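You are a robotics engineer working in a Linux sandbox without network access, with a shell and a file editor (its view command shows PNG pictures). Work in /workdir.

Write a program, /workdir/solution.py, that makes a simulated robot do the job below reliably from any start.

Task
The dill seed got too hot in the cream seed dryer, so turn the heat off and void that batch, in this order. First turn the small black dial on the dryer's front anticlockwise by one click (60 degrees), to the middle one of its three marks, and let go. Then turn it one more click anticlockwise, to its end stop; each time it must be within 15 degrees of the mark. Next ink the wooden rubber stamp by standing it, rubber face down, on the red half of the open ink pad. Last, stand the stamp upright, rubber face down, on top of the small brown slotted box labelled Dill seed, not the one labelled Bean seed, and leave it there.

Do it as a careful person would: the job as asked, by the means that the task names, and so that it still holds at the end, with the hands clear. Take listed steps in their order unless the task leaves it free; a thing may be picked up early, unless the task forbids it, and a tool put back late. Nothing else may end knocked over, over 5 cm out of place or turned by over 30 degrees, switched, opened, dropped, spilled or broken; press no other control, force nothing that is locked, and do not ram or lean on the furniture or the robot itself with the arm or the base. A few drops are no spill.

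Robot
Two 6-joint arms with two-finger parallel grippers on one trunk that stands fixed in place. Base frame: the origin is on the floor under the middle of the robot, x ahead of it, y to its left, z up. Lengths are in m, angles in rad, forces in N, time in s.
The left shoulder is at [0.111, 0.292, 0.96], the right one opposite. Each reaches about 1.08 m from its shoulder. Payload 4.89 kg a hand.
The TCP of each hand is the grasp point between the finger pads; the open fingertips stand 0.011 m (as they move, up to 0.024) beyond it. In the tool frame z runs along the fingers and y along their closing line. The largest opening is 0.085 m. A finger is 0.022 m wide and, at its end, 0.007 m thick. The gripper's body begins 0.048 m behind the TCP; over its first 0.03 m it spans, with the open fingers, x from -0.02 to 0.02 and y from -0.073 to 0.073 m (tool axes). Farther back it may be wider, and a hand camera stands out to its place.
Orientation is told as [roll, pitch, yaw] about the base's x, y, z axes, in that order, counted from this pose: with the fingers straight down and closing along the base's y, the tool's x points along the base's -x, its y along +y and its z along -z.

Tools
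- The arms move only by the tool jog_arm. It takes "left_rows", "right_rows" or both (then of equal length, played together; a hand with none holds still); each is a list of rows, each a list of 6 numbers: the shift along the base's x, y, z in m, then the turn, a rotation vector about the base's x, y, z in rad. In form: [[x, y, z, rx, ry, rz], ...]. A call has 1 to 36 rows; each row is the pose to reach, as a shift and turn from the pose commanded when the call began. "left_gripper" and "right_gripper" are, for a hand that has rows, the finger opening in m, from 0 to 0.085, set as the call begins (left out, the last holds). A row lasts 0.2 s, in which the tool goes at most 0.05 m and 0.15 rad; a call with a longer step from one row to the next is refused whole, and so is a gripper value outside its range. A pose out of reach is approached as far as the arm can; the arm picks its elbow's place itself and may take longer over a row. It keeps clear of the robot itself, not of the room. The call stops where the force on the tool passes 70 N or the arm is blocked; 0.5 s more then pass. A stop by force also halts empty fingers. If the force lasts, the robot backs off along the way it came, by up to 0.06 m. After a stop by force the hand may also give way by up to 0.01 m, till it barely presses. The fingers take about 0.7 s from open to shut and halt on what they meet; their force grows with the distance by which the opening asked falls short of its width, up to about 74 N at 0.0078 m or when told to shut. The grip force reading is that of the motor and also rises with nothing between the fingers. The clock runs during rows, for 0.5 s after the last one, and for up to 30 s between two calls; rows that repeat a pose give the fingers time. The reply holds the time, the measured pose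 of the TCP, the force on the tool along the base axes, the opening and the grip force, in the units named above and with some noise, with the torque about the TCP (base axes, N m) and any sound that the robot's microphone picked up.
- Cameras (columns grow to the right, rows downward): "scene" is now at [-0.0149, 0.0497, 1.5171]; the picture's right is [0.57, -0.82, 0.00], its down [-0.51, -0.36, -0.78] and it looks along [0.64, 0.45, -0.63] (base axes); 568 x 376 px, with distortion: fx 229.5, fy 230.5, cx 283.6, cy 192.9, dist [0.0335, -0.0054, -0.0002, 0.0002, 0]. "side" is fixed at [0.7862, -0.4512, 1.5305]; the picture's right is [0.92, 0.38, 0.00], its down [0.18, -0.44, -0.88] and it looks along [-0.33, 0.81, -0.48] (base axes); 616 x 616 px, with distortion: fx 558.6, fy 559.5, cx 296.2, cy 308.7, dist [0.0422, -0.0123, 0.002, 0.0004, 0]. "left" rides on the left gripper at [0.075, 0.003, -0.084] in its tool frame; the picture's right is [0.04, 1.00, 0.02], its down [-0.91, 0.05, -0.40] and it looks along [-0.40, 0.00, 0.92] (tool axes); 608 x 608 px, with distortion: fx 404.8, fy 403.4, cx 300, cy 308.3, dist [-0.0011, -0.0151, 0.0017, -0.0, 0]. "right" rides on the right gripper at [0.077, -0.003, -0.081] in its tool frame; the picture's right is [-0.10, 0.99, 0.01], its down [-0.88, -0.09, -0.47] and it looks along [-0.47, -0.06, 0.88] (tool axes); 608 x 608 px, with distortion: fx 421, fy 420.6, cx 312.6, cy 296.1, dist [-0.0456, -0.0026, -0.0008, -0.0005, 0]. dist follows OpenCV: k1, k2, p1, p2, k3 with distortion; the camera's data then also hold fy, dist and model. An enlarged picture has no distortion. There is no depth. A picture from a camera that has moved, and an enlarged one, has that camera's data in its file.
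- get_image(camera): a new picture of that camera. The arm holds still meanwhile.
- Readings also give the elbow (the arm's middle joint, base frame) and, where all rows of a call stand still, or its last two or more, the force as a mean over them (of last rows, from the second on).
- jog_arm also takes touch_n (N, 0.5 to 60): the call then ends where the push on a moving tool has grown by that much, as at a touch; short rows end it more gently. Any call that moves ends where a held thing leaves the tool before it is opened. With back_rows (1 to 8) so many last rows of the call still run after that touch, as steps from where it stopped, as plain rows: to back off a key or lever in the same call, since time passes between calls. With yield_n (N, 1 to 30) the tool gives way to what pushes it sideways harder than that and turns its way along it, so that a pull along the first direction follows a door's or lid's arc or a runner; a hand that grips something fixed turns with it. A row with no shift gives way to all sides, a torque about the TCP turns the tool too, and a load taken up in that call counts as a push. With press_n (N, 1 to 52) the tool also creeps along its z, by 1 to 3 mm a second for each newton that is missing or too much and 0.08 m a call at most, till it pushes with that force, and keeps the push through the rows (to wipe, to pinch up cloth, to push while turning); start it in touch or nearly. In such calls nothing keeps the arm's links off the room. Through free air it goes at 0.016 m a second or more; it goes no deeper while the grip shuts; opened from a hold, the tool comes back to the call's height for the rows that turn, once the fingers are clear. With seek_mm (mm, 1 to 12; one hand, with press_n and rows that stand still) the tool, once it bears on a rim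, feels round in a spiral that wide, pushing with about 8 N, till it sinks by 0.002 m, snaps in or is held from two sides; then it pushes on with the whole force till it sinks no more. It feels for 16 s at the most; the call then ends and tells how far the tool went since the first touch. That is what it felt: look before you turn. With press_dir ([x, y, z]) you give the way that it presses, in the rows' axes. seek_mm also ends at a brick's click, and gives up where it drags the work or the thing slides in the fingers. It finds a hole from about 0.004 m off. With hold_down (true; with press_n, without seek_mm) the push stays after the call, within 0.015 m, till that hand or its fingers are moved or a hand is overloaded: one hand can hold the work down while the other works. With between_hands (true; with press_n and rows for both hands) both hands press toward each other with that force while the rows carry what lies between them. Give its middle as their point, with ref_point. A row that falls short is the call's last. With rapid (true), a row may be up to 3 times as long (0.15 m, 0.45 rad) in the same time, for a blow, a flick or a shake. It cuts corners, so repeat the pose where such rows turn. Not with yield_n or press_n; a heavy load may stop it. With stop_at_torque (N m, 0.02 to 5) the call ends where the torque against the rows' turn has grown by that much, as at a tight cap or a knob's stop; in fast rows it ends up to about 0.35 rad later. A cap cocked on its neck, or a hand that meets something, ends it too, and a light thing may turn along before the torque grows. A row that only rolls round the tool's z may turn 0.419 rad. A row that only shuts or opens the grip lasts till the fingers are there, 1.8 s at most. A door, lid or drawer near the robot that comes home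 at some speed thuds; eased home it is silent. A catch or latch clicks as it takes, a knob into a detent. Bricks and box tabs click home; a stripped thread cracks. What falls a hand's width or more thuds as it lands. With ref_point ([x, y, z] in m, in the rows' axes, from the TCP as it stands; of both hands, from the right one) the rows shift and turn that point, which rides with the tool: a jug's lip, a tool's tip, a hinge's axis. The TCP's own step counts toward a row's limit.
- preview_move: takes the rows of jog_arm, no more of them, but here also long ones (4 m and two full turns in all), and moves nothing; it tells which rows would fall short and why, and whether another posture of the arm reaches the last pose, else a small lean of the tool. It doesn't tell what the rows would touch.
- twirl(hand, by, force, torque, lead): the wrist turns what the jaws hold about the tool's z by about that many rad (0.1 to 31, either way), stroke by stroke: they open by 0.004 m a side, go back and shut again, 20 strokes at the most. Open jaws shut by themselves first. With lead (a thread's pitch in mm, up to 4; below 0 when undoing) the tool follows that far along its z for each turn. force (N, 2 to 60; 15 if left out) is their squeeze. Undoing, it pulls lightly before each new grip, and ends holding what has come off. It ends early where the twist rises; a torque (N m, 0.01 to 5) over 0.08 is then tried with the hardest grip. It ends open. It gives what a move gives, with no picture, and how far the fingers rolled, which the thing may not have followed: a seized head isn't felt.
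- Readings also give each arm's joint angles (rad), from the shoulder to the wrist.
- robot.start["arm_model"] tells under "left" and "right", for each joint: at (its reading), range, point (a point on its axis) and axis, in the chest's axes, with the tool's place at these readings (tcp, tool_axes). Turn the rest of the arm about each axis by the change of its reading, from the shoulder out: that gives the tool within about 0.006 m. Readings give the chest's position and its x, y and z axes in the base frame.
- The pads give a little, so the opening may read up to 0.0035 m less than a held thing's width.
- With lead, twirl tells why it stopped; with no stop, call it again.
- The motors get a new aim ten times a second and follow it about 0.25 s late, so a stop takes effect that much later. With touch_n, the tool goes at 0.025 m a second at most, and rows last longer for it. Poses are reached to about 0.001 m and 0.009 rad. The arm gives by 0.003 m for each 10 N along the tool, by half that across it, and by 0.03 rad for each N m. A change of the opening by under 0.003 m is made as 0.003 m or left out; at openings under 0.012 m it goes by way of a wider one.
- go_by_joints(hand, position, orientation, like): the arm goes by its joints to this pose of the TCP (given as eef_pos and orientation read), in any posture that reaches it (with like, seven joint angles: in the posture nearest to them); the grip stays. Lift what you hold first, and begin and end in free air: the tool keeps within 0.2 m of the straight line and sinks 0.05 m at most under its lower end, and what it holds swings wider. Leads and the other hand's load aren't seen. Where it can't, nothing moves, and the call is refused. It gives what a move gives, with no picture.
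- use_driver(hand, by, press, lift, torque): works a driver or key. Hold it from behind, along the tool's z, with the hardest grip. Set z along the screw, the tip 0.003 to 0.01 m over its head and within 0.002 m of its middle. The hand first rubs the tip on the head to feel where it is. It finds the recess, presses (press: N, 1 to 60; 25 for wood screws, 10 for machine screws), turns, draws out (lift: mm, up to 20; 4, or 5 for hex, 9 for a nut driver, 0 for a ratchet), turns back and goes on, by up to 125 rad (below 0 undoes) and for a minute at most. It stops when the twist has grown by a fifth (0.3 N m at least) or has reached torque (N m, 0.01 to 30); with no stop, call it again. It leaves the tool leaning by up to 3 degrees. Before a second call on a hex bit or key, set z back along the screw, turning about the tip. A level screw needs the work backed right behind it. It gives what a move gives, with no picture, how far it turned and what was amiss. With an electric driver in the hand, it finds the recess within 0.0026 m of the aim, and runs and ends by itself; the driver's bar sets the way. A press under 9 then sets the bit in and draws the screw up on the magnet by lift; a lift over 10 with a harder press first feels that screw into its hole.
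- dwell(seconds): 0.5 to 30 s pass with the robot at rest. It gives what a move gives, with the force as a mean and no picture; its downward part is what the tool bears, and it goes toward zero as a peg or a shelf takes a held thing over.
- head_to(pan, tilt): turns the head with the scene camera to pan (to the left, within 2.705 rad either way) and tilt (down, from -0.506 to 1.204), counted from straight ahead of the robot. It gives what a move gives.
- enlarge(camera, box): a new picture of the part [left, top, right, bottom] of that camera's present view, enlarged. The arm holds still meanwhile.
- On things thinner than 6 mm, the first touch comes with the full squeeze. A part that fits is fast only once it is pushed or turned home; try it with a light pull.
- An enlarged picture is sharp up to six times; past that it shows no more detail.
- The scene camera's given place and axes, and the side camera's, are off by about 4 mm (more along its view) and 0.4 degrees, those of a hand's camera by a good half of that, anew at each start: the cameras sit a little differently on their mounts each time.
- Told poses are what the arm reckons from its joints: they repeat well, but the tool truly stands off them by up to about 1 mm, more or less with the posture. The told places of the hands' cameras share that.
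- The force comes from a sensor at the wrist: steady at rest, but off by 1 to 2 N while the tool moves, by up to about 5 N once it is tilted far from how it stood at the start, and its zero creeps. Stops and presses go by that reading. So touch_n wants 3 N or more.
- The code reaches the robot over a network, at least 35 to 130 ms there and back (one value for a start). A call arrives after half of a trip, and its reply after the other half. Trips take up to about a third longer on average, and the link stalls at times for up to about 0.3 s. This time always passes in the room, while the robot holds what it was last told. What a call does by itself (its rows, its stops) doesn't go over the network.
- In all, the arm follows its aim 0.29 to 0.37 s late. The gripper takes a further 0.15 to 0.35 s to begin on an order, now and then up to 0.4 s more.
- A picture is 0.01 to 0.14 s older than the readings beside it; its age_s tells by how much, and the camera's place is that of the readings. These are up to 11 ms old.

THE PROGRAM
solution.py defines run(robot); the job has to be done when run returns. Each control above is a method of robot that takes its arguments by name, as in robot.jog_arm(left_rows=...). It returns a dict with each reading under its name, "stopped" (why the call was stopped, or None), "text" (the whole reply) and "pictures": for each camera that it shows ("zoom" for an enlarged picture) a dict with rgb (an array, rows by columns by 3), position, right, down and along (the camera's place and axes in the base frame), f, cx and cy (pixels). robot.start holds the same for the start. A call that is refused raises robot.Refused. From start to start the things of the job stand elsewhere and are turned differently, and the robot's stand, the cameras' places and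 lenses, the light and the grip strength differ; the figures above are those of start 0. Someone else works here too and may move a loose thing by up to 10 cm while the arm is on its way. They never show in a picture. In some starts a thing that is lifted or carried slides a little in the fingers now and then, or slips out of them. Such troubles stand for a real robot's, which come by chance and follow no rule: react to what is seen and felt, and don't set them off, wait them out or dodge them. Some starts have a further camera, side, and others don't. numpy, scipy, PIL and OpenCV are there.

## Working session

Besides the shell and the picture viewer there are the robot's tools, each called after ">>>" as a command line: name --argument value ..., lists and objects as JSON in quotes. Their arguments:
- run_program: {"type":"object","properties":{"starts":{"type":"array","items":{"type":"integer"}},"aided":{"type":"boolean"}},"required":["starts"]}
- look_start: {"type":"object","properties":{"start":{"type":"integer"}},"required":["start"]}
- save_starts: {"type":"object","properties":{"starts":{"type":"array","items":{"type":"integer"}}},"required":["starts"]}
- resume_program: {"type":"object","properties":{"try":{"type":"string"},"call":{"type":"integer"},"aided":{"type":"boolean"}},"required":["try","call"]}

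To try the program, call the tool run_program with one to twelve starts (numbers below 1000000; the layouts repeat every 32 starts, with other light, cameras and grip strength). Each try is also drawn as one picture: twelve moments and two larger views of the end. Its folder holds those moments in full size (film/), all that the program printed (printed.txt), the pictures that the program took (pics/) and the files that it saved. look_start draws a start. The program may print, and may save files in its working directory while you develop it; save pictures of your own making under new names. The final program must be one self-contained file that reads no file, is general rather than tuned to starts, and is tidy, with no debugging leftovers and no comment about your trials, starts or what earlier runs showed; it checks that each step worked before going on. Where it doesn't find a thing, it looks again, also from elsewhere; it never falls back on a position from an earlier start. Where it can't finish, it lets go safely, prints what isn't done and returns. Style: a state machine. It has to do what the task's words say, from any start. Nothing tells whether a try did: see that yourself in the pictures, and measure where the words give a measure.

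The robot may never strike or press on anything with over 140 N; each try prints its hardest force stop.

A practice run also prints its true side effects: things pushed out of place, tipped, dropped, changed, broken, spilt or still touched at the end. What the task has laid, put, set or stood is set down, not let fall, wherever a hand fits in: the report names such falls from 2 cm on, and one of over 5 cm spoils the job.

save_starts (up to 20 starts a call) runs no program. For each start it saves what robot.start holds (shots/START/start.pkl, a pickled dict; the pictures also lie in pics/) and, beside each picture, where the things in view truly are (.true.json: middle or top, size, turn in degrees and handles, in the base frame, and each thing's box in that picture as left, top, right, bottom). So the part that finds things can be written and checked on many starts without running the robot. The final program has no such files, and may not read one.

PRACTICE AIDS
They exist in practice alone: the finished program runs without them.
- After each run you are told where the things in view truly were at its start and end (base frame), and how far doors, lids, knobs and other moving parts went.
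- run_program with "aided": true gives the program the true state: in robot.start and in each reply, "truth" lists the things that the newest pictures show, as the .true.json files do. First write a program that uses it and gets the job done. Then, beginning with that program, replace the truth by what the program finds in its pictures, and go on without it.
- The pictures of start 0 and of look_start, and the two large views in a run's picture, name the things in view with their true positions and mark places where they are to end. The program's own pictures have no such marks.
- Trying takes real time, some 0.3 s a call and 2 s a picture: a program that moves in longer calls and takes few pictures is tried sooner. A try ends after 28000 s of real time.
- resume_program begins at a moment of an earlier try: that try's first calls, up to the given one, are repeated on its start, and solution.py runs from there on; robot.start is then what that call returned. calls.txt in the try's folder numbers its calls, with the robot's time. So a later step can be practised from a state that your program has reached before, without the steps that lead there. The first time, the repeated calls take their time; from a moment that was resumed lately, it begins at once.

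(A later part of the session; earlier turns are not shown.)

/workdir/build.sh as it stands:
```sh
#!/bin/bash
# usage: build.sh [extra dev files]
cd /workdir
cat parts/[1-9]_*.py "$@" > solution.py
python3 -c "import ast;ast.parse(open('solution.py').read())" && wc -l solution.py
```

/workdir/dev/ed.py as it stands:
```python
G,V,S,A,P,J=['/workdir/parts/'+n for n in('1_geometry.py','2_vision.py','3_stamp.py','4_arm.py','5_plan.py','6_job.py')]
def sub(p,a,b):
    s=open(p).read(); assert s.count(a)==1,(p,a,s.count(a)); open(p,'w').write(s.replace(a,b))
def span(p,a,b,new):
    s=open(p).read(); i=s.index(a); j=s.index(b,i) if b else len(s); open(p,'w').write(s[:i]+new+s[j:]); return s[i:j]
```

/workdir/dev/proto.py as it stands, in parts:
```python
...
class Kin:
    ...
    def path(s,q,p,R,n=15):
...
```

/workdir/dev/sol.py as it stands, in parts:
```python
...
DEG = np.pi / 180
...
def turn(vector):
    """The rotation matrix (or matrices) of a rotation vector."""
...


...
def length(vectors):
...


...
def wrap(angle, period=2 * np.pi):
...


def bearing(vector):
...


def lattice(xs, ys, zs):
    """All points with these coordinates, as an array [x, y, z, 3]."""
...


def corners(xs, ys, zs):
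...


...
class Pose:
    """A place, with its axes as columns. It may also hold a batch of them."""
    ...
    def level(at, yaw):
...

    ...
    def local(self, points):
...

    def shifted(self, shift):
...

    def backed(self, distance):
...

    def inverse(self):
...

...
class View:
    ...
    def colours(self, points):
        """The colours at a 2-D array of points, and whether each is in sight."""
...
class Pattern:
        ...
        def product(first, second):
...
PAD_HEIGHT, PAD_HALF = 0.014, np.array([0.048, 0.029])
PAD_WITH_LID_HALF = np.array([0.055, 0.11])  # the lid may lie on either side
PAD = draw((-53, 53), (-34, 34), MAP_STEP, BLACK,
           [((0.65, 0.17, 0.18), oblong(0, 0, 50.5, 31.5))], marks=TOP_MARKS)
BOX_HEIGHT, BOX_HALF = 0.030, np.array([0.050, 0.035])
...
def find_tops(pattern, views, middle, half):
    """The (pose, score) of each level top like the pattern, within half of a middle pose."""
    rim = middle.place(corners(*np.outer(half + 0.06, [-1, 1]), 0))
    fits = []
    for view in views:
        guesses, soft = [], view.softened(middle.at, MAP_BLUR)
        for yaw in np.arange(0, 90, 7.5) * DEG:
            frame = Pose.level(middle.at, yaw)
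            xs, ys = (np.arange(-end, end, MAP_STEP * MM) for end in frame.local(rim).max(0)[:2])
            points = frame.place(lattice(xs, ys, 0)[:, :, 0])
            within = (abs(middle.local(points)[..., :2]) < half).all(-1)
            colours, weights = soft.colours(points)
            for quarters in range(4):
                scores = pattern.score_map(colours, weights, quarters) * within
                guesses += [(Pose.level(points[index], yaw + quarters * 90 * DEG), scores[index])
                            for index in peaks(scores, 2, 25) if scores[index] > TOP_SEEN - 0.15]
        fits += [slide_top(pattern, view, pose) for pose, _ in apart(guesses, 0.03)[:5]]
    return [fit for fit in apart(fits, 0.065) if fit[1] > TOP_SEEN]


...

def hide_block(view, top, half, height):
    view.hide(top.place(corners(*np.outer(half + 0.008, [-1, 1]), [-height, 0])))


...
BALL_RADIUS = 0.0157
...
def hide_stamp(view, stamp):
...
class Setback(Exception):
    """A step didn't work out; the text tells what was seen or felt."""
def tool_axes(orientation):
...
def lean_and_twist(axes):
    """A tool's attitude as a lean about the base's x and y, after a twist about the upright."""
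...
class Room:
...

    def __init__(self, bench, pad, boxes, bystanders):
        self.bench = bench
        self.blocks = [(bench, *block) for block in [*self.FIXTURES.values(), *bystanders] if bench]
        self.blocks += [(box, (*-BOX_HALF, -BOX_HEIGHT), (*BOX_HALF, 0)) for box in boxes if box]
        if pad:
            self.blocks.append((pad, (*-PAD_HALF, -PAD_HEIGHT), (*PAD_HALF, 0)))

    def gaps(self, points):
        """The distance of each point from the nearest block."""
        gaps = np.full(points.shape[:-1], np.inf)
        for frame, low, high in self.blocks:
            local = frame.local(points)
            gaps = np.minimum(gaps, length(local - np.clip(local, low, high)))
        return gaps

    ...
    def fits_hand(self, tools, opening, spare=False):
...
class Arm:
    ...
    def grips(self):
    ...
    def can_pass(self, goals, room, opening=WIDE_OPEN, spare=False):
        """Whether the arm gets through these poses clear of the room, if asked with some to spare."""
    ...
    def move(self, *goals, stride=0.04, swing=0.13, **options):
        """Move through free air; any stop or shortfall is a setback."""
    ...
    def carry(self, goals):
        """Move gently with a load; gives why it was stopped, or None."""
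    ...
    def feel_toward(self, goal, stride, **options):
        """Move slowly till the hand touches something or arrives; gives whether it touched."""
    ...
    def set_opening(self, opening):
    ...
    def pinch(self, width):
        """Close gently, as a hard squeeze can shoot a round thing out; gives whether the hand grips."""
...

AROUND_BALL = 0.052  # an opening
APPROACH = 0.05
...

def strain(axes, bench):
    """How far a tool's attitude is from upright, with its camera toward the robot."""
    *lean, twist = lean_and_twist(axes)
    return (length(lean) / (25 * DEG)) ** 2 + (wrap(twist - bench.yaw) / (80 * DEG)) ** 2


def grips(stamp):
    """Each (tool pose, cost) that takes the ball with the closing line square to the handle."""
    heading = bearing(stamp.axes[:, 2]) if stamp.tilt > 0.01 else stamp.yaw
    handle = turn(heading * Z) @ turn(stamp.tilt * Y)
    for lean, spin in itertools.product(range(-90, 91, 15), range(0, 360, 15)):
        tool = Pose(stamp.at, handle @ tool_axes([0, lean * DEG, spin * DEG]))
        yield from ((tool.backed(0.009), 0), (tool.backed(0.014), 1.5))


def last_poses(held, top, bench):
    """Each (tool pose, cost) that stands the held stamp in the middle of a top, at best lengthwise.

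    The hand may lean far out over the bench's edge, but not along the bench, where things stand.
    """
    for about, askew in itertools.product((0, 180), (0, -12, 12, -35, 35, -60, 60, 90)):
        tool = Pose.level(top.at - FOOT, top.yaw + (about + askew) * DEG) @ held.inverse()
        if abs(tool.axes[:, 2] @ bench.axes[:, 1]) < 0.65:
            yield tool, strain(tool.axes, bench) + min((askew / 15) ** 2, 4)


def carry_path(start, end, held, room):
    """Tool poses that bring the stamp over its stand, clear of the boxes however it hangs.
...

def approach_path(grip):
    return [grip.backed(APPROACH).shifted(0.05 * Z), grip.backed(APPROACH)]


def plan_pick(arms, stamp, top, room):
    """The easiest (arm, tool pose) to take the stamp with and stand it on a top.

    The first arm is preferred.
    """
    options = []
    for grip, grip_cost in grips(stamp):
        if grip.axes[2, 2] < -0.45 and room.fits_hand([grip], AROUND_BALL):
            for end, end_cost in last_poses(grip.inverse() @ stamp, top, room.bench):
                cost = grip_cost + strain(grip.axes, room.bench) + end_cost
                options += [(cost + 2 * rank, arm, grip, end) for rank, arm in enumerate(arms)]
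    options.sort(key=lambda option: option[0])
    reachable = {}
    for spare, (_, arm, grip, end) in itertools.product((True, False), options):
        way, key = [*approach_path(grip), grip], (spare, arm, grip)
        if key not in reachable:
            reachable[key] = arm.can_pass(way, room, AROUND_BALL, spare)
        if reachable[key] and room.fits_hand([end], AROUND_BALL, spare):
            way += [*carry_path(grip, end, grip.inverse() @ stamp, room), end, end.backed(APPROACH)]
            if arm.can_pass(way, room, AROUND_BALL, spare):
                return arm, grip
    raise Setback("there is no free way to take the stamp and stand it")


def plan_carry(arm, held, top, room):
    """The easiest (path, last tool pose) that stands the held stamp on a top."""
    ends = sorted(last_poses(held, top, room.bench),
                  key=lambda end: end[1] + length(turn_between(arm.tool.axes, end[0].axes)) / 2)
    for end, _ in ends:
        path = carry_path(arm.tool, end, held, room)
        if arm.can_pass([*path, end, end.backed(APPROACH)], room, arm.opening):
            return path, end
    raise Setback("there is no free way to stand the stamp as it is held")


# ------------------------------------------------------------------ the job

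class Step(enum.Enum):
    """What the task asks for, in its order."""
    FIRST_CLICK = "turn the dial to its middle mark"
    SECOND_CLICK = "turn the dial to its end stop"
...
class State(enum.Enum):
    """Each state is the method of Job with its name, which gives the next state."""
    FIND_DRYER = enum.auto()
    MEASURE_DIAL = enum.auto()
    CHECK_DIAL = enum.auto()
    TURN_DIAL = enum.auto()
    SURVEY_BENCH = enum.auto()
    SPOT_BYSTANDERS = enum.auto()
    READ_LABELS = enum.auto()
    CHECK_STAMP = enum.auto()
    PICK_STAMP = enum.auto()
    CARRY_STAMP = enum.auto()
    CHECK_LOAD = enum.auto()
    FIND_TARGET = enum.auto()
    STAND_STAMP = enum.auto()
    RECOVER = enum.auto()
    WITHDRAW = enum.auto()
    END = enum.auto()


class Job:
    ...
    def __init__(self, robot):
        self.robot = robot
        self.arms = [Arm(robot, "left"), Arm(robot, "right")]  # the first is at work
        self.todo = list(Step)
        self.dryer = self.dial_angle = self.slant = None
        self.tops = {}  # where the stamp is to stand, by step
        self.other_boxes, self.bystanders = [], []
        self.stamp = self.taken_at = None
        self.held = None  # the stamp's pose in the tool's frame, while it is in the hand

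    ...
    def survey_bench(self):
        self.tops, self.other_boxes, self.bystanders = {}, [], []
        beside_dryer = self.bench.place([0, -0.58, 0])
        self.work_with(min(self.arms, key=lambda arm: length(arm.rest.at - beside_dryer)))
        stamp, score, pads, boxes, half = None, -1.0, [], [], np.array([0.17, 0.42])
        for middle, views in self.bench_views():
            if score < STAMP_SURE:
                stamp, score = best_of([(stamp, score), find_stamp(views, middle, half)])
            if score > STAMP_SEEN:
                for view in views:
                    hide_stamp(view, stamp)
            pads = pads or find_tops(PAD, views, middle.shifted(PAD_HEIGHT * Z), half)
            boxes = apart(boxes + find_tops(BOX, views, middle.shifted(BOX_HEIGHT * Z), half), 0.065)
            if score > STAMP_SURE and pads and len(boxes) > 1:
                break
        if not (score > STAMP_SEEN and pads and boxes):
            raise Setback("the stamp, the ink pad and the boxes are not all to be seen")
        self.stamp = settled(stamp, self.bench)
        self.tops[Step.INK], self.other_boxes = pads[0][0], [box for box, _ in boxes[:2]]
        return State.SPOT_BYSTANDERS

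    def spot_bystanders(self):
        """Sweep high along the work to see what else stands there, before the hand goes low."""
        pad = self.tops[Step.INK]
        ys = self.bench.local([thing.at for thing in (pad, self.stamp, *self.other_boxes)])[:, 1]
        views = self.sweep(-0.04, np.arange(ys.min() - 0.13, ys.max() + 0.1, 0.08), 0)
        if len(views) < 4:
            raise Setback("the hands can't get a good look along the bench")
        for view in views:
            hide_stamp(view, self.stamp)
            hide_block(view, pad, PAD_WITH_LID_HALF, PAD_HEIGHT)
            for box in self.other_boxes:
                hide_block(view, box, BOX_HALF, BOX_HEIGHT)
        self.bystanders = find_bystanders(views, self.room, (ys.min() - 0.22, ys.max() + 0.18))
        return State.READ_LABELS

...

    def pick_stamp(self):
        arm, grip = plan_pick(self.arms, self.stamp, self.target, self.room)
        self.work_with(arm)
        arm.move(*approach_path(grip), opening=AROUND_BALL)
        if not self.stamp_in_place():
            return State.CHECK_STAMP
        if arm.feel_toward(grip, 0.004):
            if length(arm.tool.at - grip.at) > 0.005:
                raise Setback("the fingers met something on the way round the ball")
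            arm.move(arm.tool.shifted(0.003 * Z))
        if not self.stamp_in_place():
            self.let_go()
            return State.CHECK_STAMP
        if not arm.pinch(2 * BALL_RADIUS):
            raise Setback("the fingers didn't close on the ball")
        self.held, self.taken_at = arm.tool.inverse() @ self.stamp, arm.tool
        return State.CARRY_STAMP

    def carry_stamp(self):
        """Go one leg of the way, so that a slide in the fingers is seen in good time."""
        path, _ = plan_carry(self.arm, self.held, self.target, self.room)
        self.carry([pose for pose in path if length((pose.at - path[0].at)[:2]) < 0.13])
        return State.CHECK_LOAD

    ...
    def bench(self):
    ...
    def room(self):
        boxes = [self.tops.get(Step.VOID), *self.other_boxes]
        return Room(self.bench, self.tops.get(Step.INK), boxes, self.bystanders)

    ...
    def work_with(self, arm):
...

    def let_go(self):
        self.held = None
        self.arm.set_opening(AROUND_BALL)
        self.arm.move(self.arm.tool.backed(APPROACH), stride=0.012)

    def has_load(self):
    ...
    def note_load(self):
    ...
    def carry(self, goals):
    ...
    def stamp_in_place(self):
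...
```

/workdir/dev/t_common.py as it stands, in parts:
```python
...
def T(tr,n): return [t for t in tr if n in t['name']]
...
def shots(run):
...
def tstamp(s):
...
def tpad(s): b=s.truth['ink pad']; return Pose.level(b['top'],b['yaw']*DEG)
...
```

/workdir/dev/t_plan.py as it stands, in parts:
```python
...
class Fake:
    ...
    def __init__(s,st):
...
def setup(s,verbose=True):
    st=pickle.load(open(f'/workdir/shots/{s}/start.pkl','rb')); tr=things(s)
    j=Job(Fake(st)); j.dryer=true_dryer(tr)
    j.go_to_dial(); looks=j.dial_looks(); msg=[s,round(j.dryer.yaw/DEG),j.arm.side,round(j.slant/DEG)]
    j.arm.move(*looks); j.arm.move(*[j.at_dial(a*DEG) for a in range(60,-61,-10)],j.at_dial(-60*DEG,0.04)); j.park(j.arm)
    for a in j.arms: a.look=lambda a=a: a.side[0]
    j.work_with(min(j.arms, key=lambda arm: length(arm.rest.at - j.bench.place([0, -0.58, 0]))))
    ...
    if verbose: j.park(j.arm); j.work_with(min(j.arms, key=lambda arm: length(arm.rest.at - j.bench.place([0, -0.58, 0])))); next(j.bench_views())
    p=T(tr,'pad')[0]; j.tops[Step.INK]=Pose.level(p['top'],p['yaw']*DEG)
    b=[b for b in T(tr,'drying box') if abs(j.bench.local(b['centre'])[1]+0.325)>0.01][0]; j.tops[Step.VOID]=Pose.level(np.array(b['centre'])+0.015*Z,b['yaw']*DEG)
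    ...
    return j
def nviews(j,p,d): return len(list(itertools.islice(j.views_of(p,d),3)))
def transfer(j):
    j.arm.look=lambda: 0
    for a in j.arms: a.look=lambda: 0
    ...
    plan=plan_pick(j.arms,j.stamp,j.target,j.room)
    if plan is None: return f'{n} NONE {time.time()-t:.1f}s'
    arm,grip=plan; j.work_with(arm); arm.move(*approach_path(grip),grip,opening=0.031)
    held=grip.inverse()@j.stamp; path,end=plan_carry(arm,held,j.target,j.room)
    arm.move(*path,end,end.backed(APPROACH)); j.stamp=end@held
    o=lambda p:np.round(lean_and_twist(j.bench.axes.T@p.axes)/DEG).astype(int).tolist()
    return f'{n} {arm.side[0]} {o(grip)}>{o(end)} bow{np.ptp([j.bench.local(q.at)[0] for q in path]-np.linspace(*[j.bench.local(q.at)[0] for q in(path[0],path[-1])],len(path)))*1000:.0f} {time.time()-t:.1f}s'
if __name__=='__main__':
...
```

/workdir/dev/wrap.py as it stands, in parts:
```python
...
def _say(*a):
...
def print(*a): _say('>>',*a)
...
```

View /workdir/pics/t.png

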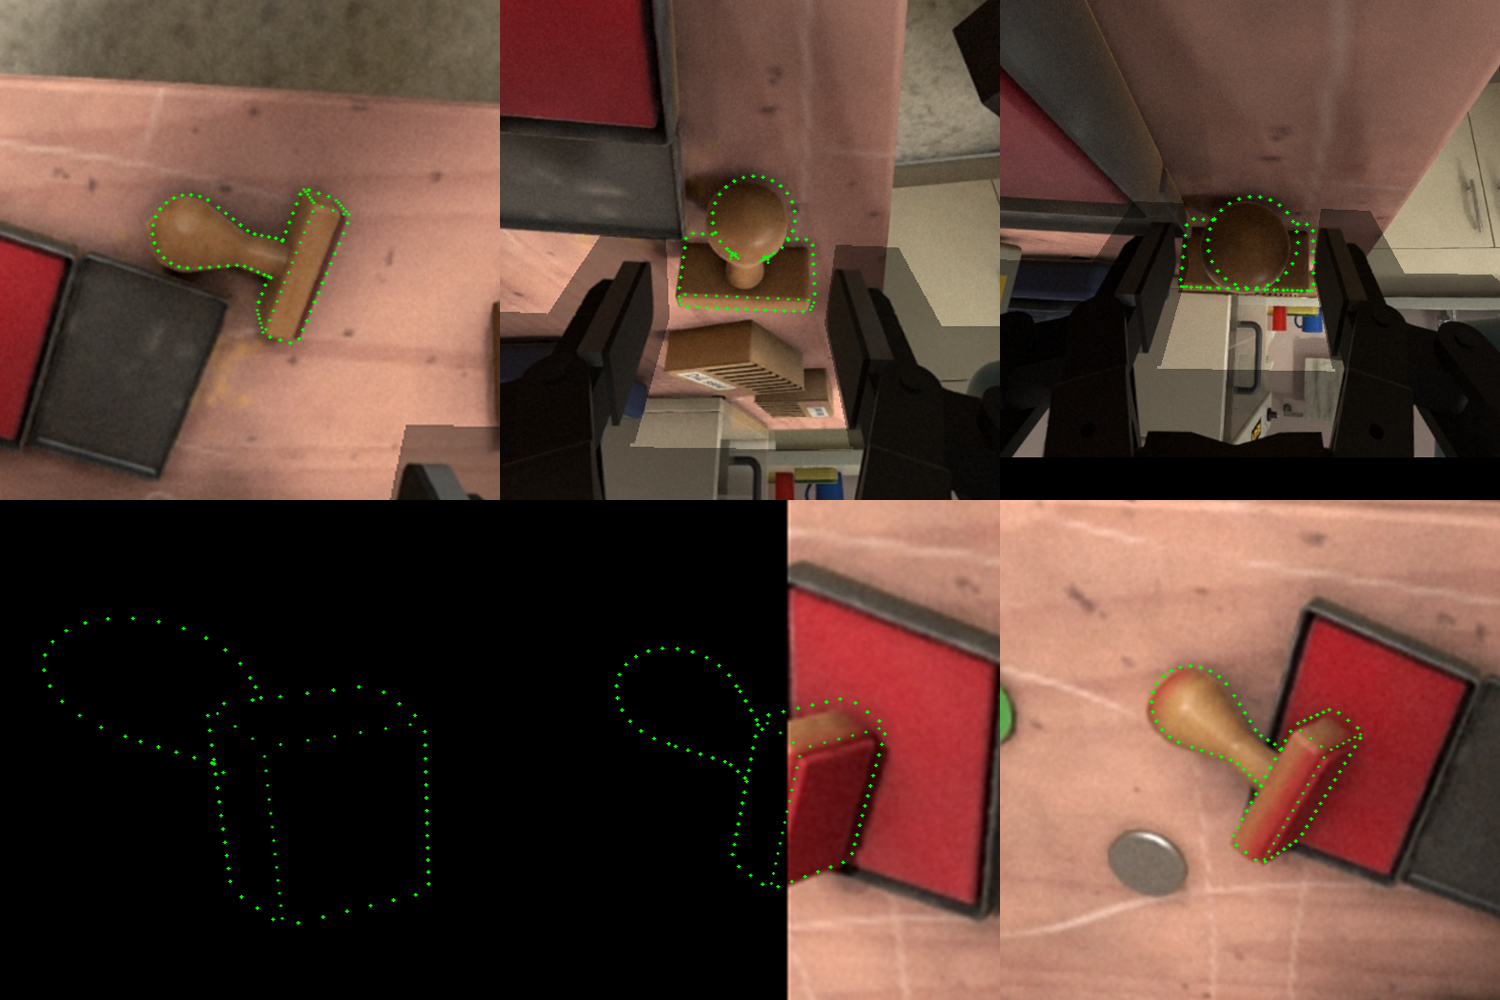

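```bash
cd /workdir/dev && cp -r ../parts parts_run022b && export OMP_NUM_THREADS=1 && python3 - <<'E'
from ed import *
span(P,'AROUND_BALL = 0.052','def strain','''NECK, NECK_WIDTH = -0.027 * Z, 0.02
AROUND_BALL, AROUND_NECK = 0.052, 0.032  # openings
APPROACH = 0.05
CARRY_HEIGHT = BOX_HEIGHT + 0.016
BENCH_FRONT = -0.16


''')
span(P,'def grips(stamp):','def last_poses','''def grips(stamp, bench, by_neck=False):
    """Each (tool pose, cost) that takes the ball or neck, with the closing line square to the handle."""
    place, back, least_lean = (stamp.place(NECK), 0.0135, 75) if by_neck else (stamp.at, 0.009, 0)
    heading = bearing(stamp.axes[:, 2]) if stamp.tilt > 0.01 else stamp.yaw
    handle = turn(heading * Z) @ turn(stamp.tilt * Y)
    for lean, spin in itertools.product(range(-90, 91, 15), range(0, 360, 15)):
        tool = Pose(place, handle @ tool_axes([0, lean * DEG, spin * DEG]))
        if abs(lean) >= least_lean and tool.axes[2, 2] < -0.45:
            cost = strain(tool.axes, bench)
            yield from ((tool.backed(back), cost), (tool.backed(back + 0.005), cost + 1.5))


''')
span(P,'def plan_pick','def plan_carry','''def plan_pick(arms, stamp, top, room):
    """The easiest (arm, tool pose) to take the stamp with and stand it on a top, or None.

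    The first arm is preferred.
    """
    options = []
    for grip, grip_cost in grips(stamp, room.bench):
        if room.fits_hand([grip], AROUND_BALL):
            for end, cost in last_poses(grip.inverse() @ stamp, top, room.bench):
                options += [(grip_cost + cost + 2 * rank, arm, grip, end) for rank, arm in enumerate(arms)]
    options.sort(key=lambda option: option[0])
    reachable = {}
    for spare, (_, arm, grip, end) in itertools.product((True, False), options):
        way, key = [*approach_path(grip), grip], (spare, arm, grip)
        if key not in reachable:
            reachable[key] = arm.can_pass(way, room, AROUND_BALL, spare)
        if reachable[key] and room.fits_hand([end], AROUND_BALL, spare):
            way += [*carry_path(grip, end, grip.inverse() @ stamp, room), end, end.backed(APPROACH)]
            if arm.can_pass(way, room, AROUND_BALL, spare):
                return arm, grip
    return None


def open_places(stamp, room):
    """Poses in which the stamp lies free on the bench, on the side that is down now; nearest first."""
    on_its_end = abs(stamp.axes[2, 0]) > abs(stamp.axes[2, 1])
    side = np.sign(stamp.axes[2, 0]) * X if on_its_end else np.sign(stamp.axes[2, 1]) * Y
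    lying = turn(18 * DEG * on_its_end * Y) @ np.array([Z, np.cross(side, Z), side])
    ground = corners(np.linspace(-0.04, 0.06, 6), np.linspace(-0.04, 0.04, 5), 0.004)
    here = room.bench.local(stamp.place(NECK))
    spots = corners([-0.12, -0.09, -0.06], here[1] + np.arange(-0.2, 0.21, 0.02), np.arange(0, 360, 45))
    for x, y, heading in sorted(spots, key=lambda spot: length(spot[:2] - here[:2])):
        spot = room.bench @ Pose.level([x, y, 0], heading * DEG)
        if room.gaps(spot.place(ground)).min() > 0.003:
            yield spot @ Pose(np.array([0.03, 0, BALL_RADIUS]), lying)


def plan_shift(arms, stamp, top, room):
    """The (arm, first and last tool pose) that lay a fallen stamp where it can be stood up from."""
    options = [(arm, grip) for grip, _ in sorted(grips(stamp, room.bench, True), key=lambda grip: grip[1])
               for arm in arms if arm.can_pass([*approach_path(grip), grip], room, AROUND_NECK)]
    if options and stamp.tilt > 40 * DEG:
        for laid in open_places(stamp, room):
            if plan_pick(arms, laid, top, room):
                for arm, grip in options:
                    end = laid @ stamp.inverse() @ grip
                    way = [*approach_path(grip), grip, *shift_path(grip, end), end, end.backed(APPROACH)]
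                    if arm.can_pass(way, room, AROUND_NECK):
                        return arm, grip, end
    raise Setback("there is no free way to take the stamp and stand it")


''')
sub(P,'''def approach_path(grip):''','''def shift_path(start, end):
    return [tool.shifted((end.at[2] + CARRY_HEIGHT - tool.at[2]) * Z) for tool in (start, end)]


def approach_path(grip):''')
span(J,'    def pick_stamp(self):','    def carry_stamp','''    def pick_stamp(self):
        plan = plan_pick(self.arms, self.stamp, self.target, self.room)
        if plan is None:
            return State.SHIFT_STAMP
        return State.CARRY_STAMP if self.take(*plan, AROUND_BALL, 2 * BALL_RADIUS) else State.CHECK_STAMP

    def shift_stamp(self):
        """A stamp that has fallen awkwardly is first laid in the open by its neck."""
        arm, grip, end = plan_shift(self.arms, self.stamp, self.target, self.room)
        if self.take(arm, grip, AROUND_NECK, NECK_WIDTH):
            self.carry(shift_path(arm.tool, end))
            arm.feel_toward(end.shifted(-0.01 * Z), 0.0015)
            self.note_load()
            self.let_go()
        return State.CHECK_STAMP

''')
sub(J,'''    def let_go(self):
        self.held = None
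        self.arm.set_opening(AROUND_BALL)
''','''    def take(self, arm, grip, opening, width):
        """Close the fingers on the handle; gives whether the stamp was still there."""
        self.work_with(arm)
        arm.move(*approach_path(grip), opening=opening)
        if not self.stamp_in_place():
            return False
        if arm.feel_toward(grip, 0.004):
            if length(arm.tool.at - grip.at) > 0.005:
                raise Setback("the fingers met something on the way round the handle")
            arm.move(arm.tool.shifted(0.002 * Z))
        if not self.stamp_in_place():
            self.let_go()
            return False
        if not arm.pinch(width):
            raise Setback("the fingers didn't close on the handle")
        self.held, self.taken_at = arm.tool.inverse() @ self.stamp, arm.tool
        return True

    def let_go(self):
        self.held = None
        self.arm.set_opening(AROUND_BALL)
''')
sub(J,'''    CARRY_STAMP = enum.auto()
''','''    SHIFT_STAMP = enum.auto()
    CARRY_STAMP = enum.auto()
''')
# the lid
sub(V,'''PAD_WITH_LID_HALF = np.array([0.055, 0.11])  # the lid may lie on either side
''','''TRAY_HALF = np.array([0.053, 0.034])
LID_HEIGHT, LID_BESIDE_PAD = 0.007, 0.07
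''')
sub(V,'''def hide_block(view''','''def lid_places(pad):
    """The tops on either side of the pad at which its open lid may lie."""
    return [pad @ Pose.level([0, side * LID_BESIDE_PAD, LID_HEIGHT - PAD_HEIGHT], 0) for side in (-1, 1)]


def find_lid(views, pad):
    """The top of the pad's lid, which is greyer than the bench on the pad's other side."""
    def redness(top):
        points = top.place(lattice(*np.outer(TRAY_HALF, np.linspace(-0.8, 0.8, 9)), 0)[:, :, 0])
        seen = [colours[in_sight > 0.5] for colours, in_sight in (view.colours(points) for view in views)]
        red, _, blue = np.vstack(seen + [[1, 0, 0]]).T
        return np.median(red / (blue + 0.02))

    return min(lid_places(pad), key=redness)


def hide_block(view''')
sub(J,'''            hide_block(view, pad, PAD_WITH_LID_HALF, PAD_HEIGHT)
''','''            hide_block(view, pad, TRAY_HALF, PAD_HEIGHT)
            hide_block(view, self.lid, TRAY_HALF, LID_HEIGHT)
''')
sub(J,'''        for view in views:
            hide_stamp(view, self.stamp)
            hide_block(view, pad''','''        self.lid = find_lid(views, pad)
        for view in views:
            hide_stamp(view, self.stamp)
            hide_block(view, pad''')
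sub(J,'self.tops, self.other_boxes, self.bystanders = {}, [], []','self.tops, self.lid, self.other_boxes, self.bystanders = {}, None, [], []')
sub(J,'self.other_boxes, self.bystanders = [], []','self.lid, self.other_boxes, self.bystanders = None, [], []')
sub(J,'self.tops.get(Step.INK), boxes, self.bystanders','self.tops.get(Step.INK), self.lid, boxes, self.bystanders')
span(A,'    def __init__(self, bench, pad, boxes, bystanders):','    def gaps','''    def __init__(self, bench, pad, lid, boxes, bystanders):
        self.bench = bench
        self.blocks = [(bench, *block) for block in [*self.FIXTURES.values(), *bystanders] if bench]
        tops = [(pad, TRAY_HALF, PAD_HEIGHT), (lid, TRAY_HALF, LID_HEIGHT)]
        tops += [(box, BOX_HALF, BOX_HEIGHT) for box in boxes]
        self.blocks += [(top, (*-half, -height), (*half, 0)) for top, half, height in tops if top]

''')
sub('/workdir/dev/t_plan.py',"j.tops[Step.INK]=Pose.level(p['top'],p['yaw']*DEG)","j.tops[Step.INK]=Pose.level(p['top'],p['yaw']*DEG); j.lid=lid_places(j.tops[Step.INK])[1]")
sub('/workdir/dev/t_plan.py',"""    if plan is None: return f'{n} NONE {time.time()-t:.1f}s'
""","""    if plan is None:
        if depth>1: raise Setback('loop')
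        arm,grip,end=plan_shift(j.arms,j.stamp,j.target,j.room); j.work_with(arm); arm.move(*approach_path(grip),grip,*shift_path(grip,end),end,end.backed(APPROACH))
        j.stamp=end@grip.inverse()@j.stamp
        return f'SHIFT{np.round(lean_and_twist(j.bench.axes.T@grip.axes)/DEG)} {length(end.at-grip.at)*1000:.0f}mm h{wrap(bearing(j.stamp.axes[:,2])-j.bench.yaw)/DEG:.0f} {time.time()-t:.0f}s; '+transfer(j,depth+1)
""")
sub('/workdir/dev/t_plan.py','def transfer(j):','def transfer(j,depth=0):')
E
(python3 t_lying.py 0 > /tmp/l0.txt 2>&1 &) ; sleep 3; python3 t_lying.py 1 > /tmp/l1.txt 2>&1; sleep 20; grep -hE 'SHIFT|NONE|^[0-9]+ 30$|Error|unreach' /tmp/l0.txt /tmp/l1.txt
```

```text
0 108 h67 x-78 gap23 SHIFT[-10.  21.  64.] 12mm h135 2s; 3 l [-23, -23, -45]>[-47, 59, 38] bow0 0.4s
2 90 h9 x-32 gap48 SHIFT[0. 0. 9.] 22mm h45 2s; 3 r [-21, 21, 45]>[-3, -60, -3] bow0 0.1s
2 108 h-51 x14 gap61 SHIFT[ 23.  -1. -54.] 67mm h-180 2s; 3 r [0, -33, 0]>[-15, -73, 168] bow0 0.7s
4 90 h-21 x17 gap58 SHIFT[ -0.   0. 159.] 58mm h180 2s; 3 r [0, -30, 0]>[15, -58, -165] bow0 0.7s
6 90 h-152 x-74 gap40 SHIFT[ 0.  0. 28.] 10mm h90 2s; 3 r [-30, 0, -90]>[-15, 58, 15] bow0 0.1s
6 90 h172 x-104 gap45 SHIFT[ 0. -0. -8.] 13mm h-90 3s; 3 r [30, 0, -90]>[14, -58, 14] bow0 0.3s
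8 90 h4 x13 gap54 SHIFT[0. 0. 4.] 43mm h0 1s; 3 r [0, 15, 0]>[-43, -62, -35] bow0 0.1s
8 108 h9 x-85 gap31 SHIFT[-18.  15.  12.] 47mm h90 2s; 3 l [-33, 0, 90]>[40, -64, 32] bow0 1.1s
10 90 h-154 x-34 gap21 SHIFT[ 0.  0. 26.] 57mm h-180 1s; 3 r [0, -15, 0]>[-50, -56, 138] bow0 0.2s
10 108 h81 x-64 gap26 SHIFT[-18.   3.  81.] 10mm h-135 1s; 3 r [23, -23, -135]>[47, -58, 39] bow0 0.2s
14 108 h77 x-1 gap20 NONE 17s
14 108 h-178 x-77 gap17 SHIFT[  1. -18.   2.] 64mm h45 1s; 3 r [-23, 23, 45]>[3, -75, 2] bow0 0.1s
14 90 h27 x5 gap26 SHIFT[ 0.  0. 27.] 103mm h135 1s; 3 r [-21, -21, 135]>[-4, -60, -4] bow0 0.2s
16 108 h-153 x-59 gap22 SHIFT[  8. -16.  27.] 36mm h180 2s; 3 l [0, -33, 0]>[-41, 63, 33] bow0 1.0s
1 90 h3 x-57 gap70 SHIFT[0. 0. 3.] 3mm h0 1s; 3 r [0, 15, 0]>[12, -74, 9] bow0 0.4s
3 90 h128 x-105 gap44 SHIFT[  0.  -0. -52.] 4mm h-180 1s; 3 r [0, -30, 0]>[33, -50, -147] bow0 0.3s
5 90 h82 x-77 gap31 SHIFT[ 0.  0. 82.] 6mm h0 1s; 3 r [0, 30, 0]>[30, -52, 30] bow0 0.4s
7 90 h-23 x32 gap39 SHIFT[ -0.   0. 157.] 212mm h-180 2s; 3 r [0, -30, 0]>[-24, -55, 156] bow0 0.4s
7 108 h77 x27 gap48 NONE 0s
7 90 h98 x0 gap28 SHIFT[  0.  -0. -82.] 234mm h135 1s; 3 r [-21, -21, 135]>[-12, -59, -12] bow0 0.2s
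9 108 h133 x-66 gap51 SHIFT[-13. -12. -47.] 10mm h90 2s; 3 r [-33, 0, 90]>[-17, -73, -13] bow0 0.1s
11 90 h51 x-54 gap38 SHIFT[ 0.  0. 51.] 8mm h-180 1s; 3 l [0, -30, -180]>[-27, -54, -27] bow0 0.3s
11 108 h140 x-48 gap34 SHIFT[-12. -14. -40.] 30mm h-90 1s; 3 r [33, 0, -90]>[-24, -71, -19] bow0 0.1s
13 90 h139 x-61 gap17 SHIFT[  0.  -0. -41.] 30mm h-180 1s; 3 r [0, -30, 0]>[32, -51, -148] bow0 0.2s
19 108 h91 x-110 gap87 SHIFT[-18.  -0. -89.] 17mm h135 4s; 3 r [-23, -23, 135]>[17, -73, 13] bow0 0.3s
19 90 h118 x-80 gap30 NONE 0s
28 30
```

```bash
cd /workdir/dev && export OMP_NUM_THREADS=1 && cat > t_lid.py <<'E'
from t_common import *
for run in sorted(glob.glob('/workdir/runs/0[12][0-9]_*')):
    try: S=shots(run)
    except Exception: continue
    vs=[s for s in S.values() if s.state=='spot_bystanders'][:9]
    if not vs or 'ink pad' not in vs[-1].truth: continue
    pad=tpad(vs[-1]); views=[view(s) for s in vs]
    for v in views: hide_stamp(v,tstamp(vs[-1]))
    out=[]
    for top in lid_places(pad):
        points = top.place(lattice(*np.outer(TRAY_HALF, np.linspace(-0.8, 0.8, 9)), 0)[:, :, 0])
        seen = [colours[in_sight > 0.5] for colours, in_sight in (view.colours(points) for view in views)]
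        red, _, blue = np.vstack(seen + [[1, 0, 0]]).T
        out.append((round(float(np.median(red/(blue+0.02))),2),round(float(np.median(red)),2)))
    print(run[-12:],round(pad.local(find_lid(views,pad).at)[1],2),out)
E
python3 t_lid.py
```

```text
s/021_start1 0.07 [(1.69, 0.56), (1.07, 0.26)]
021_start107 0.07 [(1.8, 0.45), (0.97, 0.25)]
021_start163 0.07 [(1.83, 0.58), (1.02, 0.29)]
/021_start35 0.07 [(2.26, 0.66), (1.12, 0.23)]
/021_start47 0.07 [(1.77, 0.51), (0.93, 0.27)]
/021_start64 0.07 [(1.34, 0.48), (1.14, 0.25)]
/021_start70 0.07 [(1.55, 0.67), (1.1, 0.2)]
/022_start64 0.07 [(1.35, 0.47), (1.15, 0.24)]
/022_start67 0.07 [(2.37, 0.61), (1.04, 0.25)]
/022_start70 0.07 [(1.56, 0.67), (1.11, 0.2)]
/022_start74 0.07 [(1.48, 0.63), (1.06, 0.29)]
/022_start79 0.07 [(1.75, 0.42), (0.97, 0.29)]
```

```bash
cd /workdir/dev && python3 - <<'E'
from ed import *
sub(V,'''    """The top of the pad's lid, which is greyer than the bench on the pad's other side."""''','''    """The top of the pad's lid, which is darker and greyer than the bench on the pad's other side."""''')
sub(V,'return np.median(red / (blue + 0.02))','return np.median(red - blue / 2)')
E
cat > drop2.py <<'E'


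# ---- development: let the stamp fall once on its way, to practise the recovery
_rng=np.random.default_rng(); _ONCE=[1]; _FORCE=[1]
_carry=Job.carry_stamp; _pick2=Job.pick_stamp
def _tip(self):
    if _ONCE and self.has_load():
        _ONCE.pop(); path,_=plan_carry(self.arm,self.held,self.target,self.room)
        for _ in range(200):
            t=path[_rng.integers(len(path))]; a=_rng.uniform(0,6.28)
            p=Pose(t.at,turn(0.6*np.array([np.cos(a),np.sin(a),0]))@t.axes)
            if self.bench.local(p.at)[0]>-0.11 and self.arm.can_pass([path[0],p],self.room,0.06): break
        else: _say('>> NO DROP'); return _carry(self)
        self.arm.carry([path[0],p]); self.note_load(); self.arm.set_opening(0.05); self.arm.set_opening(0.029); self.note_load()
    return _carry(self)
def _p2(self):
    if _FORCE and self.stamp.tilt>0.8: _FORCE.pop(); return State.SHIFT_STAMP
    return _pick2(self)
Job.carry_stamp=_tip; Job.pick_stamp=_p2
Job.MOST_SETBACKS=4
E
cd .. && ./build.sh dev/wrap.py dev/drop2.py
```

```text
1698 solution.py
```

>>> run_program --starts '[64,67,70,74,79,69]' --aided true

```text
start 64: the program ran to its end; ended at 307 s after 107 calls; force stops 0; side effects: none; picture: runs/023_start64/film.png
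truly, at the start (base frame, m): seed dryer heat dial middle [0.318, 0.793, 1.112], turned to 60.0 degrees (shut -60.0, open 60.0); rubber stamp middle [0.62, 0.302, 0.899], turned -43.0 degrees; ink pad top [0.745, 0.149, 0.874], turned -39.0 degrees; seed drying box middle [0.631, 0.423, 0.875], turned 79.0 degrees; seed dryer start key middle [0.46, 0.646, 1.112], slid to -0.0 (shut 0.0, open 0.003)
truly, at the end (base frame, m): seed dryer heat dial middle [0.317, 0.793, 1.112], turned to -59.8 degrees (shut -60.0, open 60.0); rubber stamp middle [0.629, 0.422, 0.929], turned -102.0 degrees; ink pad top [0.745, 0.149, 0.874], turned -39.0 degrees; seed drying box middle [0.631, 0.423, 0.875], turned 79.0 degrees; seed dryer start key middle [0.46, 0.646, 1.112], slid to -0.0 (shut 0.0, open 0.003); seed dryer door middle [0.401, 0.724, 0.972], turned to 0.0 degrees (shut 0.0, open 100.0); seed dryer middle [0.499, 0.818, 1.002], turned -47.0 degrees; seed drying box middle [0.481, 0.502, 0.875], turned -47.0 degrees
truly, parts that move: seed dryer heat dial turns from -60 (shut) to 60 (open) degrees: 60 at the start, -59.8 to 60 on the way, -59.8 at the end; seed dryer start key slides from 0 (shut) to 3 (open) mm: -0 at the start, -0 to -0 on the way, -0 at the end; seed dryer door turns from 0 (shut) to 100 (open) degrees: 0 at the start, 0 to 0 on the way, 0 at the end; disc polisher start key slides from 0 (shut) to 3 (open) mm: -0 at the start, -0 to -0 on the way, -0 at the end; disc polisher lid turns from 0 (shut) to 95 (open) degrees: -0 at the start, -0 to -0 on the way, -0 at the end; tape eraser erase key slides from 0 (shut) to 3 (open) mm: -0 at the start, -0 to -0 on the way, -0 at the end; badge press arm turns from 0 (shut) to 32 (open) degrees: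 -0 at the start, -0 to -0 on the way, -0 at the end
NO DROP
The job is done. cpu 152

start 67: the program ran to its end; ended at 582 s after 198 calls; force stops 0; side effects: none; picture: runs/023_start67/film.png
truly, at the start (base frame, m): seed dryer heat dial middle [0.736, 0.337, 1.106], turned to 60.0 degrees (shut -60.0, open 60.0); rubber stamp middle [0.726, -0.213, 0.893], turned 90.0 degrees; ink pad top [0.707, -0.415, 0.868], turned -16.0 degrees; seed drying box middle [0.722, -0.108, 0.869], turned -15.0 degrees; seed dryer start key middle [0.763, 0.133, 1.106], slid to -0.0 (shut 0.0, open 0.003)
truly, at the end (base frame, m): seed dryer heat dial middle [0.736, 0.337, 1.106], turned to -60.0 degrees (shut -60.0, open 60.0); rubber stamp middle [0.723, -0.108, 0.923], turned 165.0 degrees; ink pad top [0.707, -0.415, 0.868], turned -16.0 degrees; seed drying box middle [0.722, -0.108, 0.869], turned -15.0 degrees
truly, parts that move: seed dryer heat dial turns from -60 (shut) to 60 (open) degrees: 60 at the start, -60 to 60 on the way, -60 at the end; seed dryer start key slides from 0 (shut) to 3 (open) mm: -0 at the start, -0 to -0 on the way, -0 at the end; seed dryer door turns from 0 (shut) to 100 (open) degrees: 0 at the start, 0 to 0 on the way, 0 at the end; disc polisher start key slides from 0 (shut) to 3 (open) mm: -0 at the start, -0 to -0 on the way, -0 at the end; disc polisher lid turns from 0 (shut) to 95 (open) degrees: -0 at the start, -0 to -0 on the way, -0 at the end; tape eraser erase key slides from 0 (shut) to 3 (open) mm: -0 at the start, -0 to -0 on the way, -0 at the end; badge press arm turns from 0 (shut) to 32 (open) degrees: -0 at the start, -0 to -0 on the way, -0 at the end
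Setback in CARRY_STAMP: the stamp has slipped out of the fingers
Setback in SHIFT_STAMP: the stamp has slipped out of the fingers
Setback in CARRY_STAMP: the stamp has slipped out of the fingers
Setback in CARRY_STAMP: the stamp has slipped out of the fingers
The job is done. cpu 266

start 70: the program ran to its end; ended at 490 s after 168 calls; force stops 0; side effects: none; picture: runs/023_start70/film.png
truly, at the start (base frame, m): seed dryer heat dial middle [0.768, -0.246, 1.113], turned to 60.0 degrees (shut -60.0, open 60.0); rubber stamp middle [0.292, -0.598, 0.9], turned -31.0 degrees; ink pad top [0.194, -0.758, 0.875], turned -61.0 degrees; seed drying box middle [0.406, -0.542, 0.876], turned 60.0 degrees
truly, at the end (base frame, m): seed dryer heat dial middle [0.768, -0.246, 1.113], turned to -60.0 degrees (shut -60.0, open 60.0); rubber stamp middle [0.405, -0.543, 0.93], turned 59.0 degrees; ink pad top [0.192, -0.76, 0.875], turned -62.0 degrees; seed drying box middle [0.406, -0.542, 0.876], turned 60.0 degrees; seed dryer start key middle [0.628, -0.396, 1.113], slid to -0.0 (shut 0.0, open 0.003); disc polisher start key middle [0.499, -0.649, 0.903], slid to -0.0 (shut 0.0, open 0.003)
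truly, parts that move: seed dryer heat dial turns from -60 (shut) to 60 (open) degrees: 60 at the start, -60 to 60 on the way, -60 at the end; seed dryer start key slides from 0 (shut) to 3 (open) mm: -0 at the start, -0 to -0 on the way, -0 at the end; disc polisher start key slides from 0 (shut) to 3 (open) mm: -0 at the start, -0 to -0 on the way, -0 at the end; seed dryer door turns from 0 (shut) to 100 (open) degrees: 0 at the start, 0 to 0 on the way, 0 at the end; disc polisher lid turns from 0 (shut) to 95 (open) degrees: -0 at the start, -0 to -0 on the way, -0 at the end; tape eraser erase key slides from 0 (shut) to 3 (open) mm: -0 at the start, -0 to -0 on the way, -0 at the end; badge press arm turns from 0 (shut) to 32 (open) degrees: -0 at the start, -0 to -0 on the way, -0 at the end
Setback in CARRY_STAMP: the stamp has slipped out of the fingers
The job is done. cpu 222

start 74: the program ran to its end; ended at 342 s after 123 calls; force stops 0; side effects: none; picture: runs/023_start74/film.png
truly, at the start (base frame, m): seed dryer heat dial middle [0.771, 0.428, 1.119], turned to 60.0 degrees (shut -60.0, open 60.0); rubber stamp middle [0.692, -0.159, 0.906], turned -96.0 degrees; ink pad top [0.721, -0.241, 0.881], turned -166.0 degrees; seed drying box middle [0.698, -0.044, 0.882], turned -140.0 degrees
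truly, at the end (base frame, m): seed dryer heat dial middle [0.771, 0.428, 1.119], turned to -59.8 degrees (shut -60.0, open 60.0); rubber stamp middle [0.698, -0.044, 0.936], turned -138.0 degrees; ink pad top [0.721, -0.241, 0.881], turned -166.0 degrees; seed drying box middle [0.699, -0.044, 0.882], turned -140.0 degrees
truly, parts that move: seed dryer heat dial turns from -60 (shut) to 60 (open) degrees: 60 at the start, -59.8 to 60 on the way, -59.8 at the end; seed dryer start key slides from 0 (shut) to 3 (open) mm: -0 at the start, -0 to -0 on the way, -0 at the end; seed dryer door turns from 0 (shut) to 100 (open) degrees: 0 at the start, 0 to 0 on the way, 0 at the end; disc polisher start key slides from 0 (shut) to 3 (open) mm: -0 at the start, -0 to -0 on the way, -0 at the end; disc polisher lid turns from 0 (shut) to 95 (open) degrees: -0 at the start, -0 to -0 on the way, -0 at the end; tape eraser erase key slides from 0 (shut) to 3 (open) mm: -0 at the start, -0 to -0 on the way, -0 at the end; badge press arm turns from 0 (shut) to 32 (open) degrees: -0 at the start, -0 to -0 on the way, -0 at the end
Setback in CARRY_STAMP: the stamp has slipped out of the fingers
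The job is done. cpu 155

start 79: the program ran to its end; ended at 463 s after 152 calls; force stops 0; side effects: none; picture: runs/023_start79/film.png
truly, at the start (base frame, m): seed dryer heat dial middle [0.837, 0.319, 1.108], turned to 60.0 degrees (shut -60.0, open 60.0); rubber stamp middle [0.676, -0.247, 0.895], turned 100.0 degrees; ink pad top [0.683, -0.401, 0.87], turned 58.0 degrees; seed drying box middle [0.714, -0.118, 0.871], turned -107.0 degrees
truly, at the end (base frame, m): seed dryer heat dial middle [0.837, 0.319, 1.108], turned to -59.9 degrees (shut -60.0, open 60.0); rubber stamp middle [0.714, -0.119, 0.925], turned 75.0 degrees; ink pad top [0.683, -0.401, 0.87], turned 58.0 degrees; seed drying box middle [0.714, -0.118, 0.871], turned -107.0 degrees
truly, parts that move: seed dryer heat dial turns from -60 (shut) to 60 (open) degrees: 60 at the start, -59.9 to 60 on the way, -59.9 at the end; seed dryer start key slides from 0 (shut) to 3 (open) mm: -0 at the start, -0 to -0 on the way, -0 at the end; seed dryer door turns from 0 (shut) to 100 (open) degrees: 0 at the start, 0 to 0 on the way, 0 at the end; disc polisher start key slides from 0 (shut) to 3 (open) mm: -0 at the start, -0 to -0 on the way, -0 at the end; disc polisher lid turns from 0 (shut) to 95 (open) degrees: -0 at the start, -0 to -0 on the way, -0 at the end; tape eraser erase key slides from 0 (shut) to 3 (open) mm: -0 at the start, -0 to -0 on the way, -0 at the end; badge press arm turns from 0 (shut) to 32 (open) degrees: -0 at the start, -0 to -0 on the way, -0 at the end
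Setback in CARRY_STAMP: the stamp has slipped out of the fingers
Setback in SHIFT_STAMP: the stamp has slipped out of the fingers
The stamp has slid in the fingers.
The job is done. cpu 234

start 69: the program ran to its end; ended at 644 s after 211 calls; force stops 0; side effects: none; picture: runs/023_start69/film.png
truly, at the start (base frame, m): seed dryer heat dial middle [0.824, -0.187, 1.102], turned to 60.0 degrees (shut -60.0, open 60.0); rubber stamp middle [0.424, -0.582, 0.889], turned 71.0 degrees; ink pad top [0.328, -0.717, 0.864], turned -41.0 degrees; seed drying box middle [0.492, -0.469, 0.865], turned 153.0 degrees
truly, at the end (base frame, m): seed dryer heat dial middle [0.824, -0.187, 1.102], turned to -60.0 degrees (shut -60.0, open 60.0); rubber stamp middle [0.491, -0.468, 0.919], turned -32.0 degrees; ink pad top [0.326, -0.718, 0.864], turned -41.0 degrees; seed drying box middle [0.492, -0.469, 0.865], turned 152.0 degrees; seed dryer start key middle [0.692, -0.344, 1.102], slid to -0.0 (shut 0.0, open 0.003)
truly, parts that move: seed dryer heat dial turns from -60 (shut) to 60 (open) degrees: 60 at the start, -60 to 60 on the way, -60 at the end; seed dryer start key slides from 0 (shut) to 3 (open) mm: -0 at the start, -0 to -0 on the way, -0 at the end; seed dryer door turns from 0 (shut) to 100 (open) degrees: 0 at the start, 0 to 0 on the way, 0 at the end; disc polisher start key slides from 0 (shut) to 3 (open) mm: -0 at the start, -0 to -0 on the way, -0 at the end; disc polisher lid turns from 0 (shut) to 95 (open) degrees: -0 at the start, -0 to -0 on the way, -0 at the end; tape eraser erase key slides from 0 (shut) to 3 (open) mm: -0 at the start, -0 to -0 on the way, -0 at the end; badge press arm turns from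 0 (shut) to 32 (open) degrees: -0 at the start, -0 to -0 on the way, -0 at the end
Setback in CARRY_STAMP: the stamp has slipped out of the fingers
Setback in SHIFT_STAMP: the stamp has slipped out of the fingers
Setback in CARRY_STAMP: the stamp has slipped out of the fingers
The job is done. cpu 286
```

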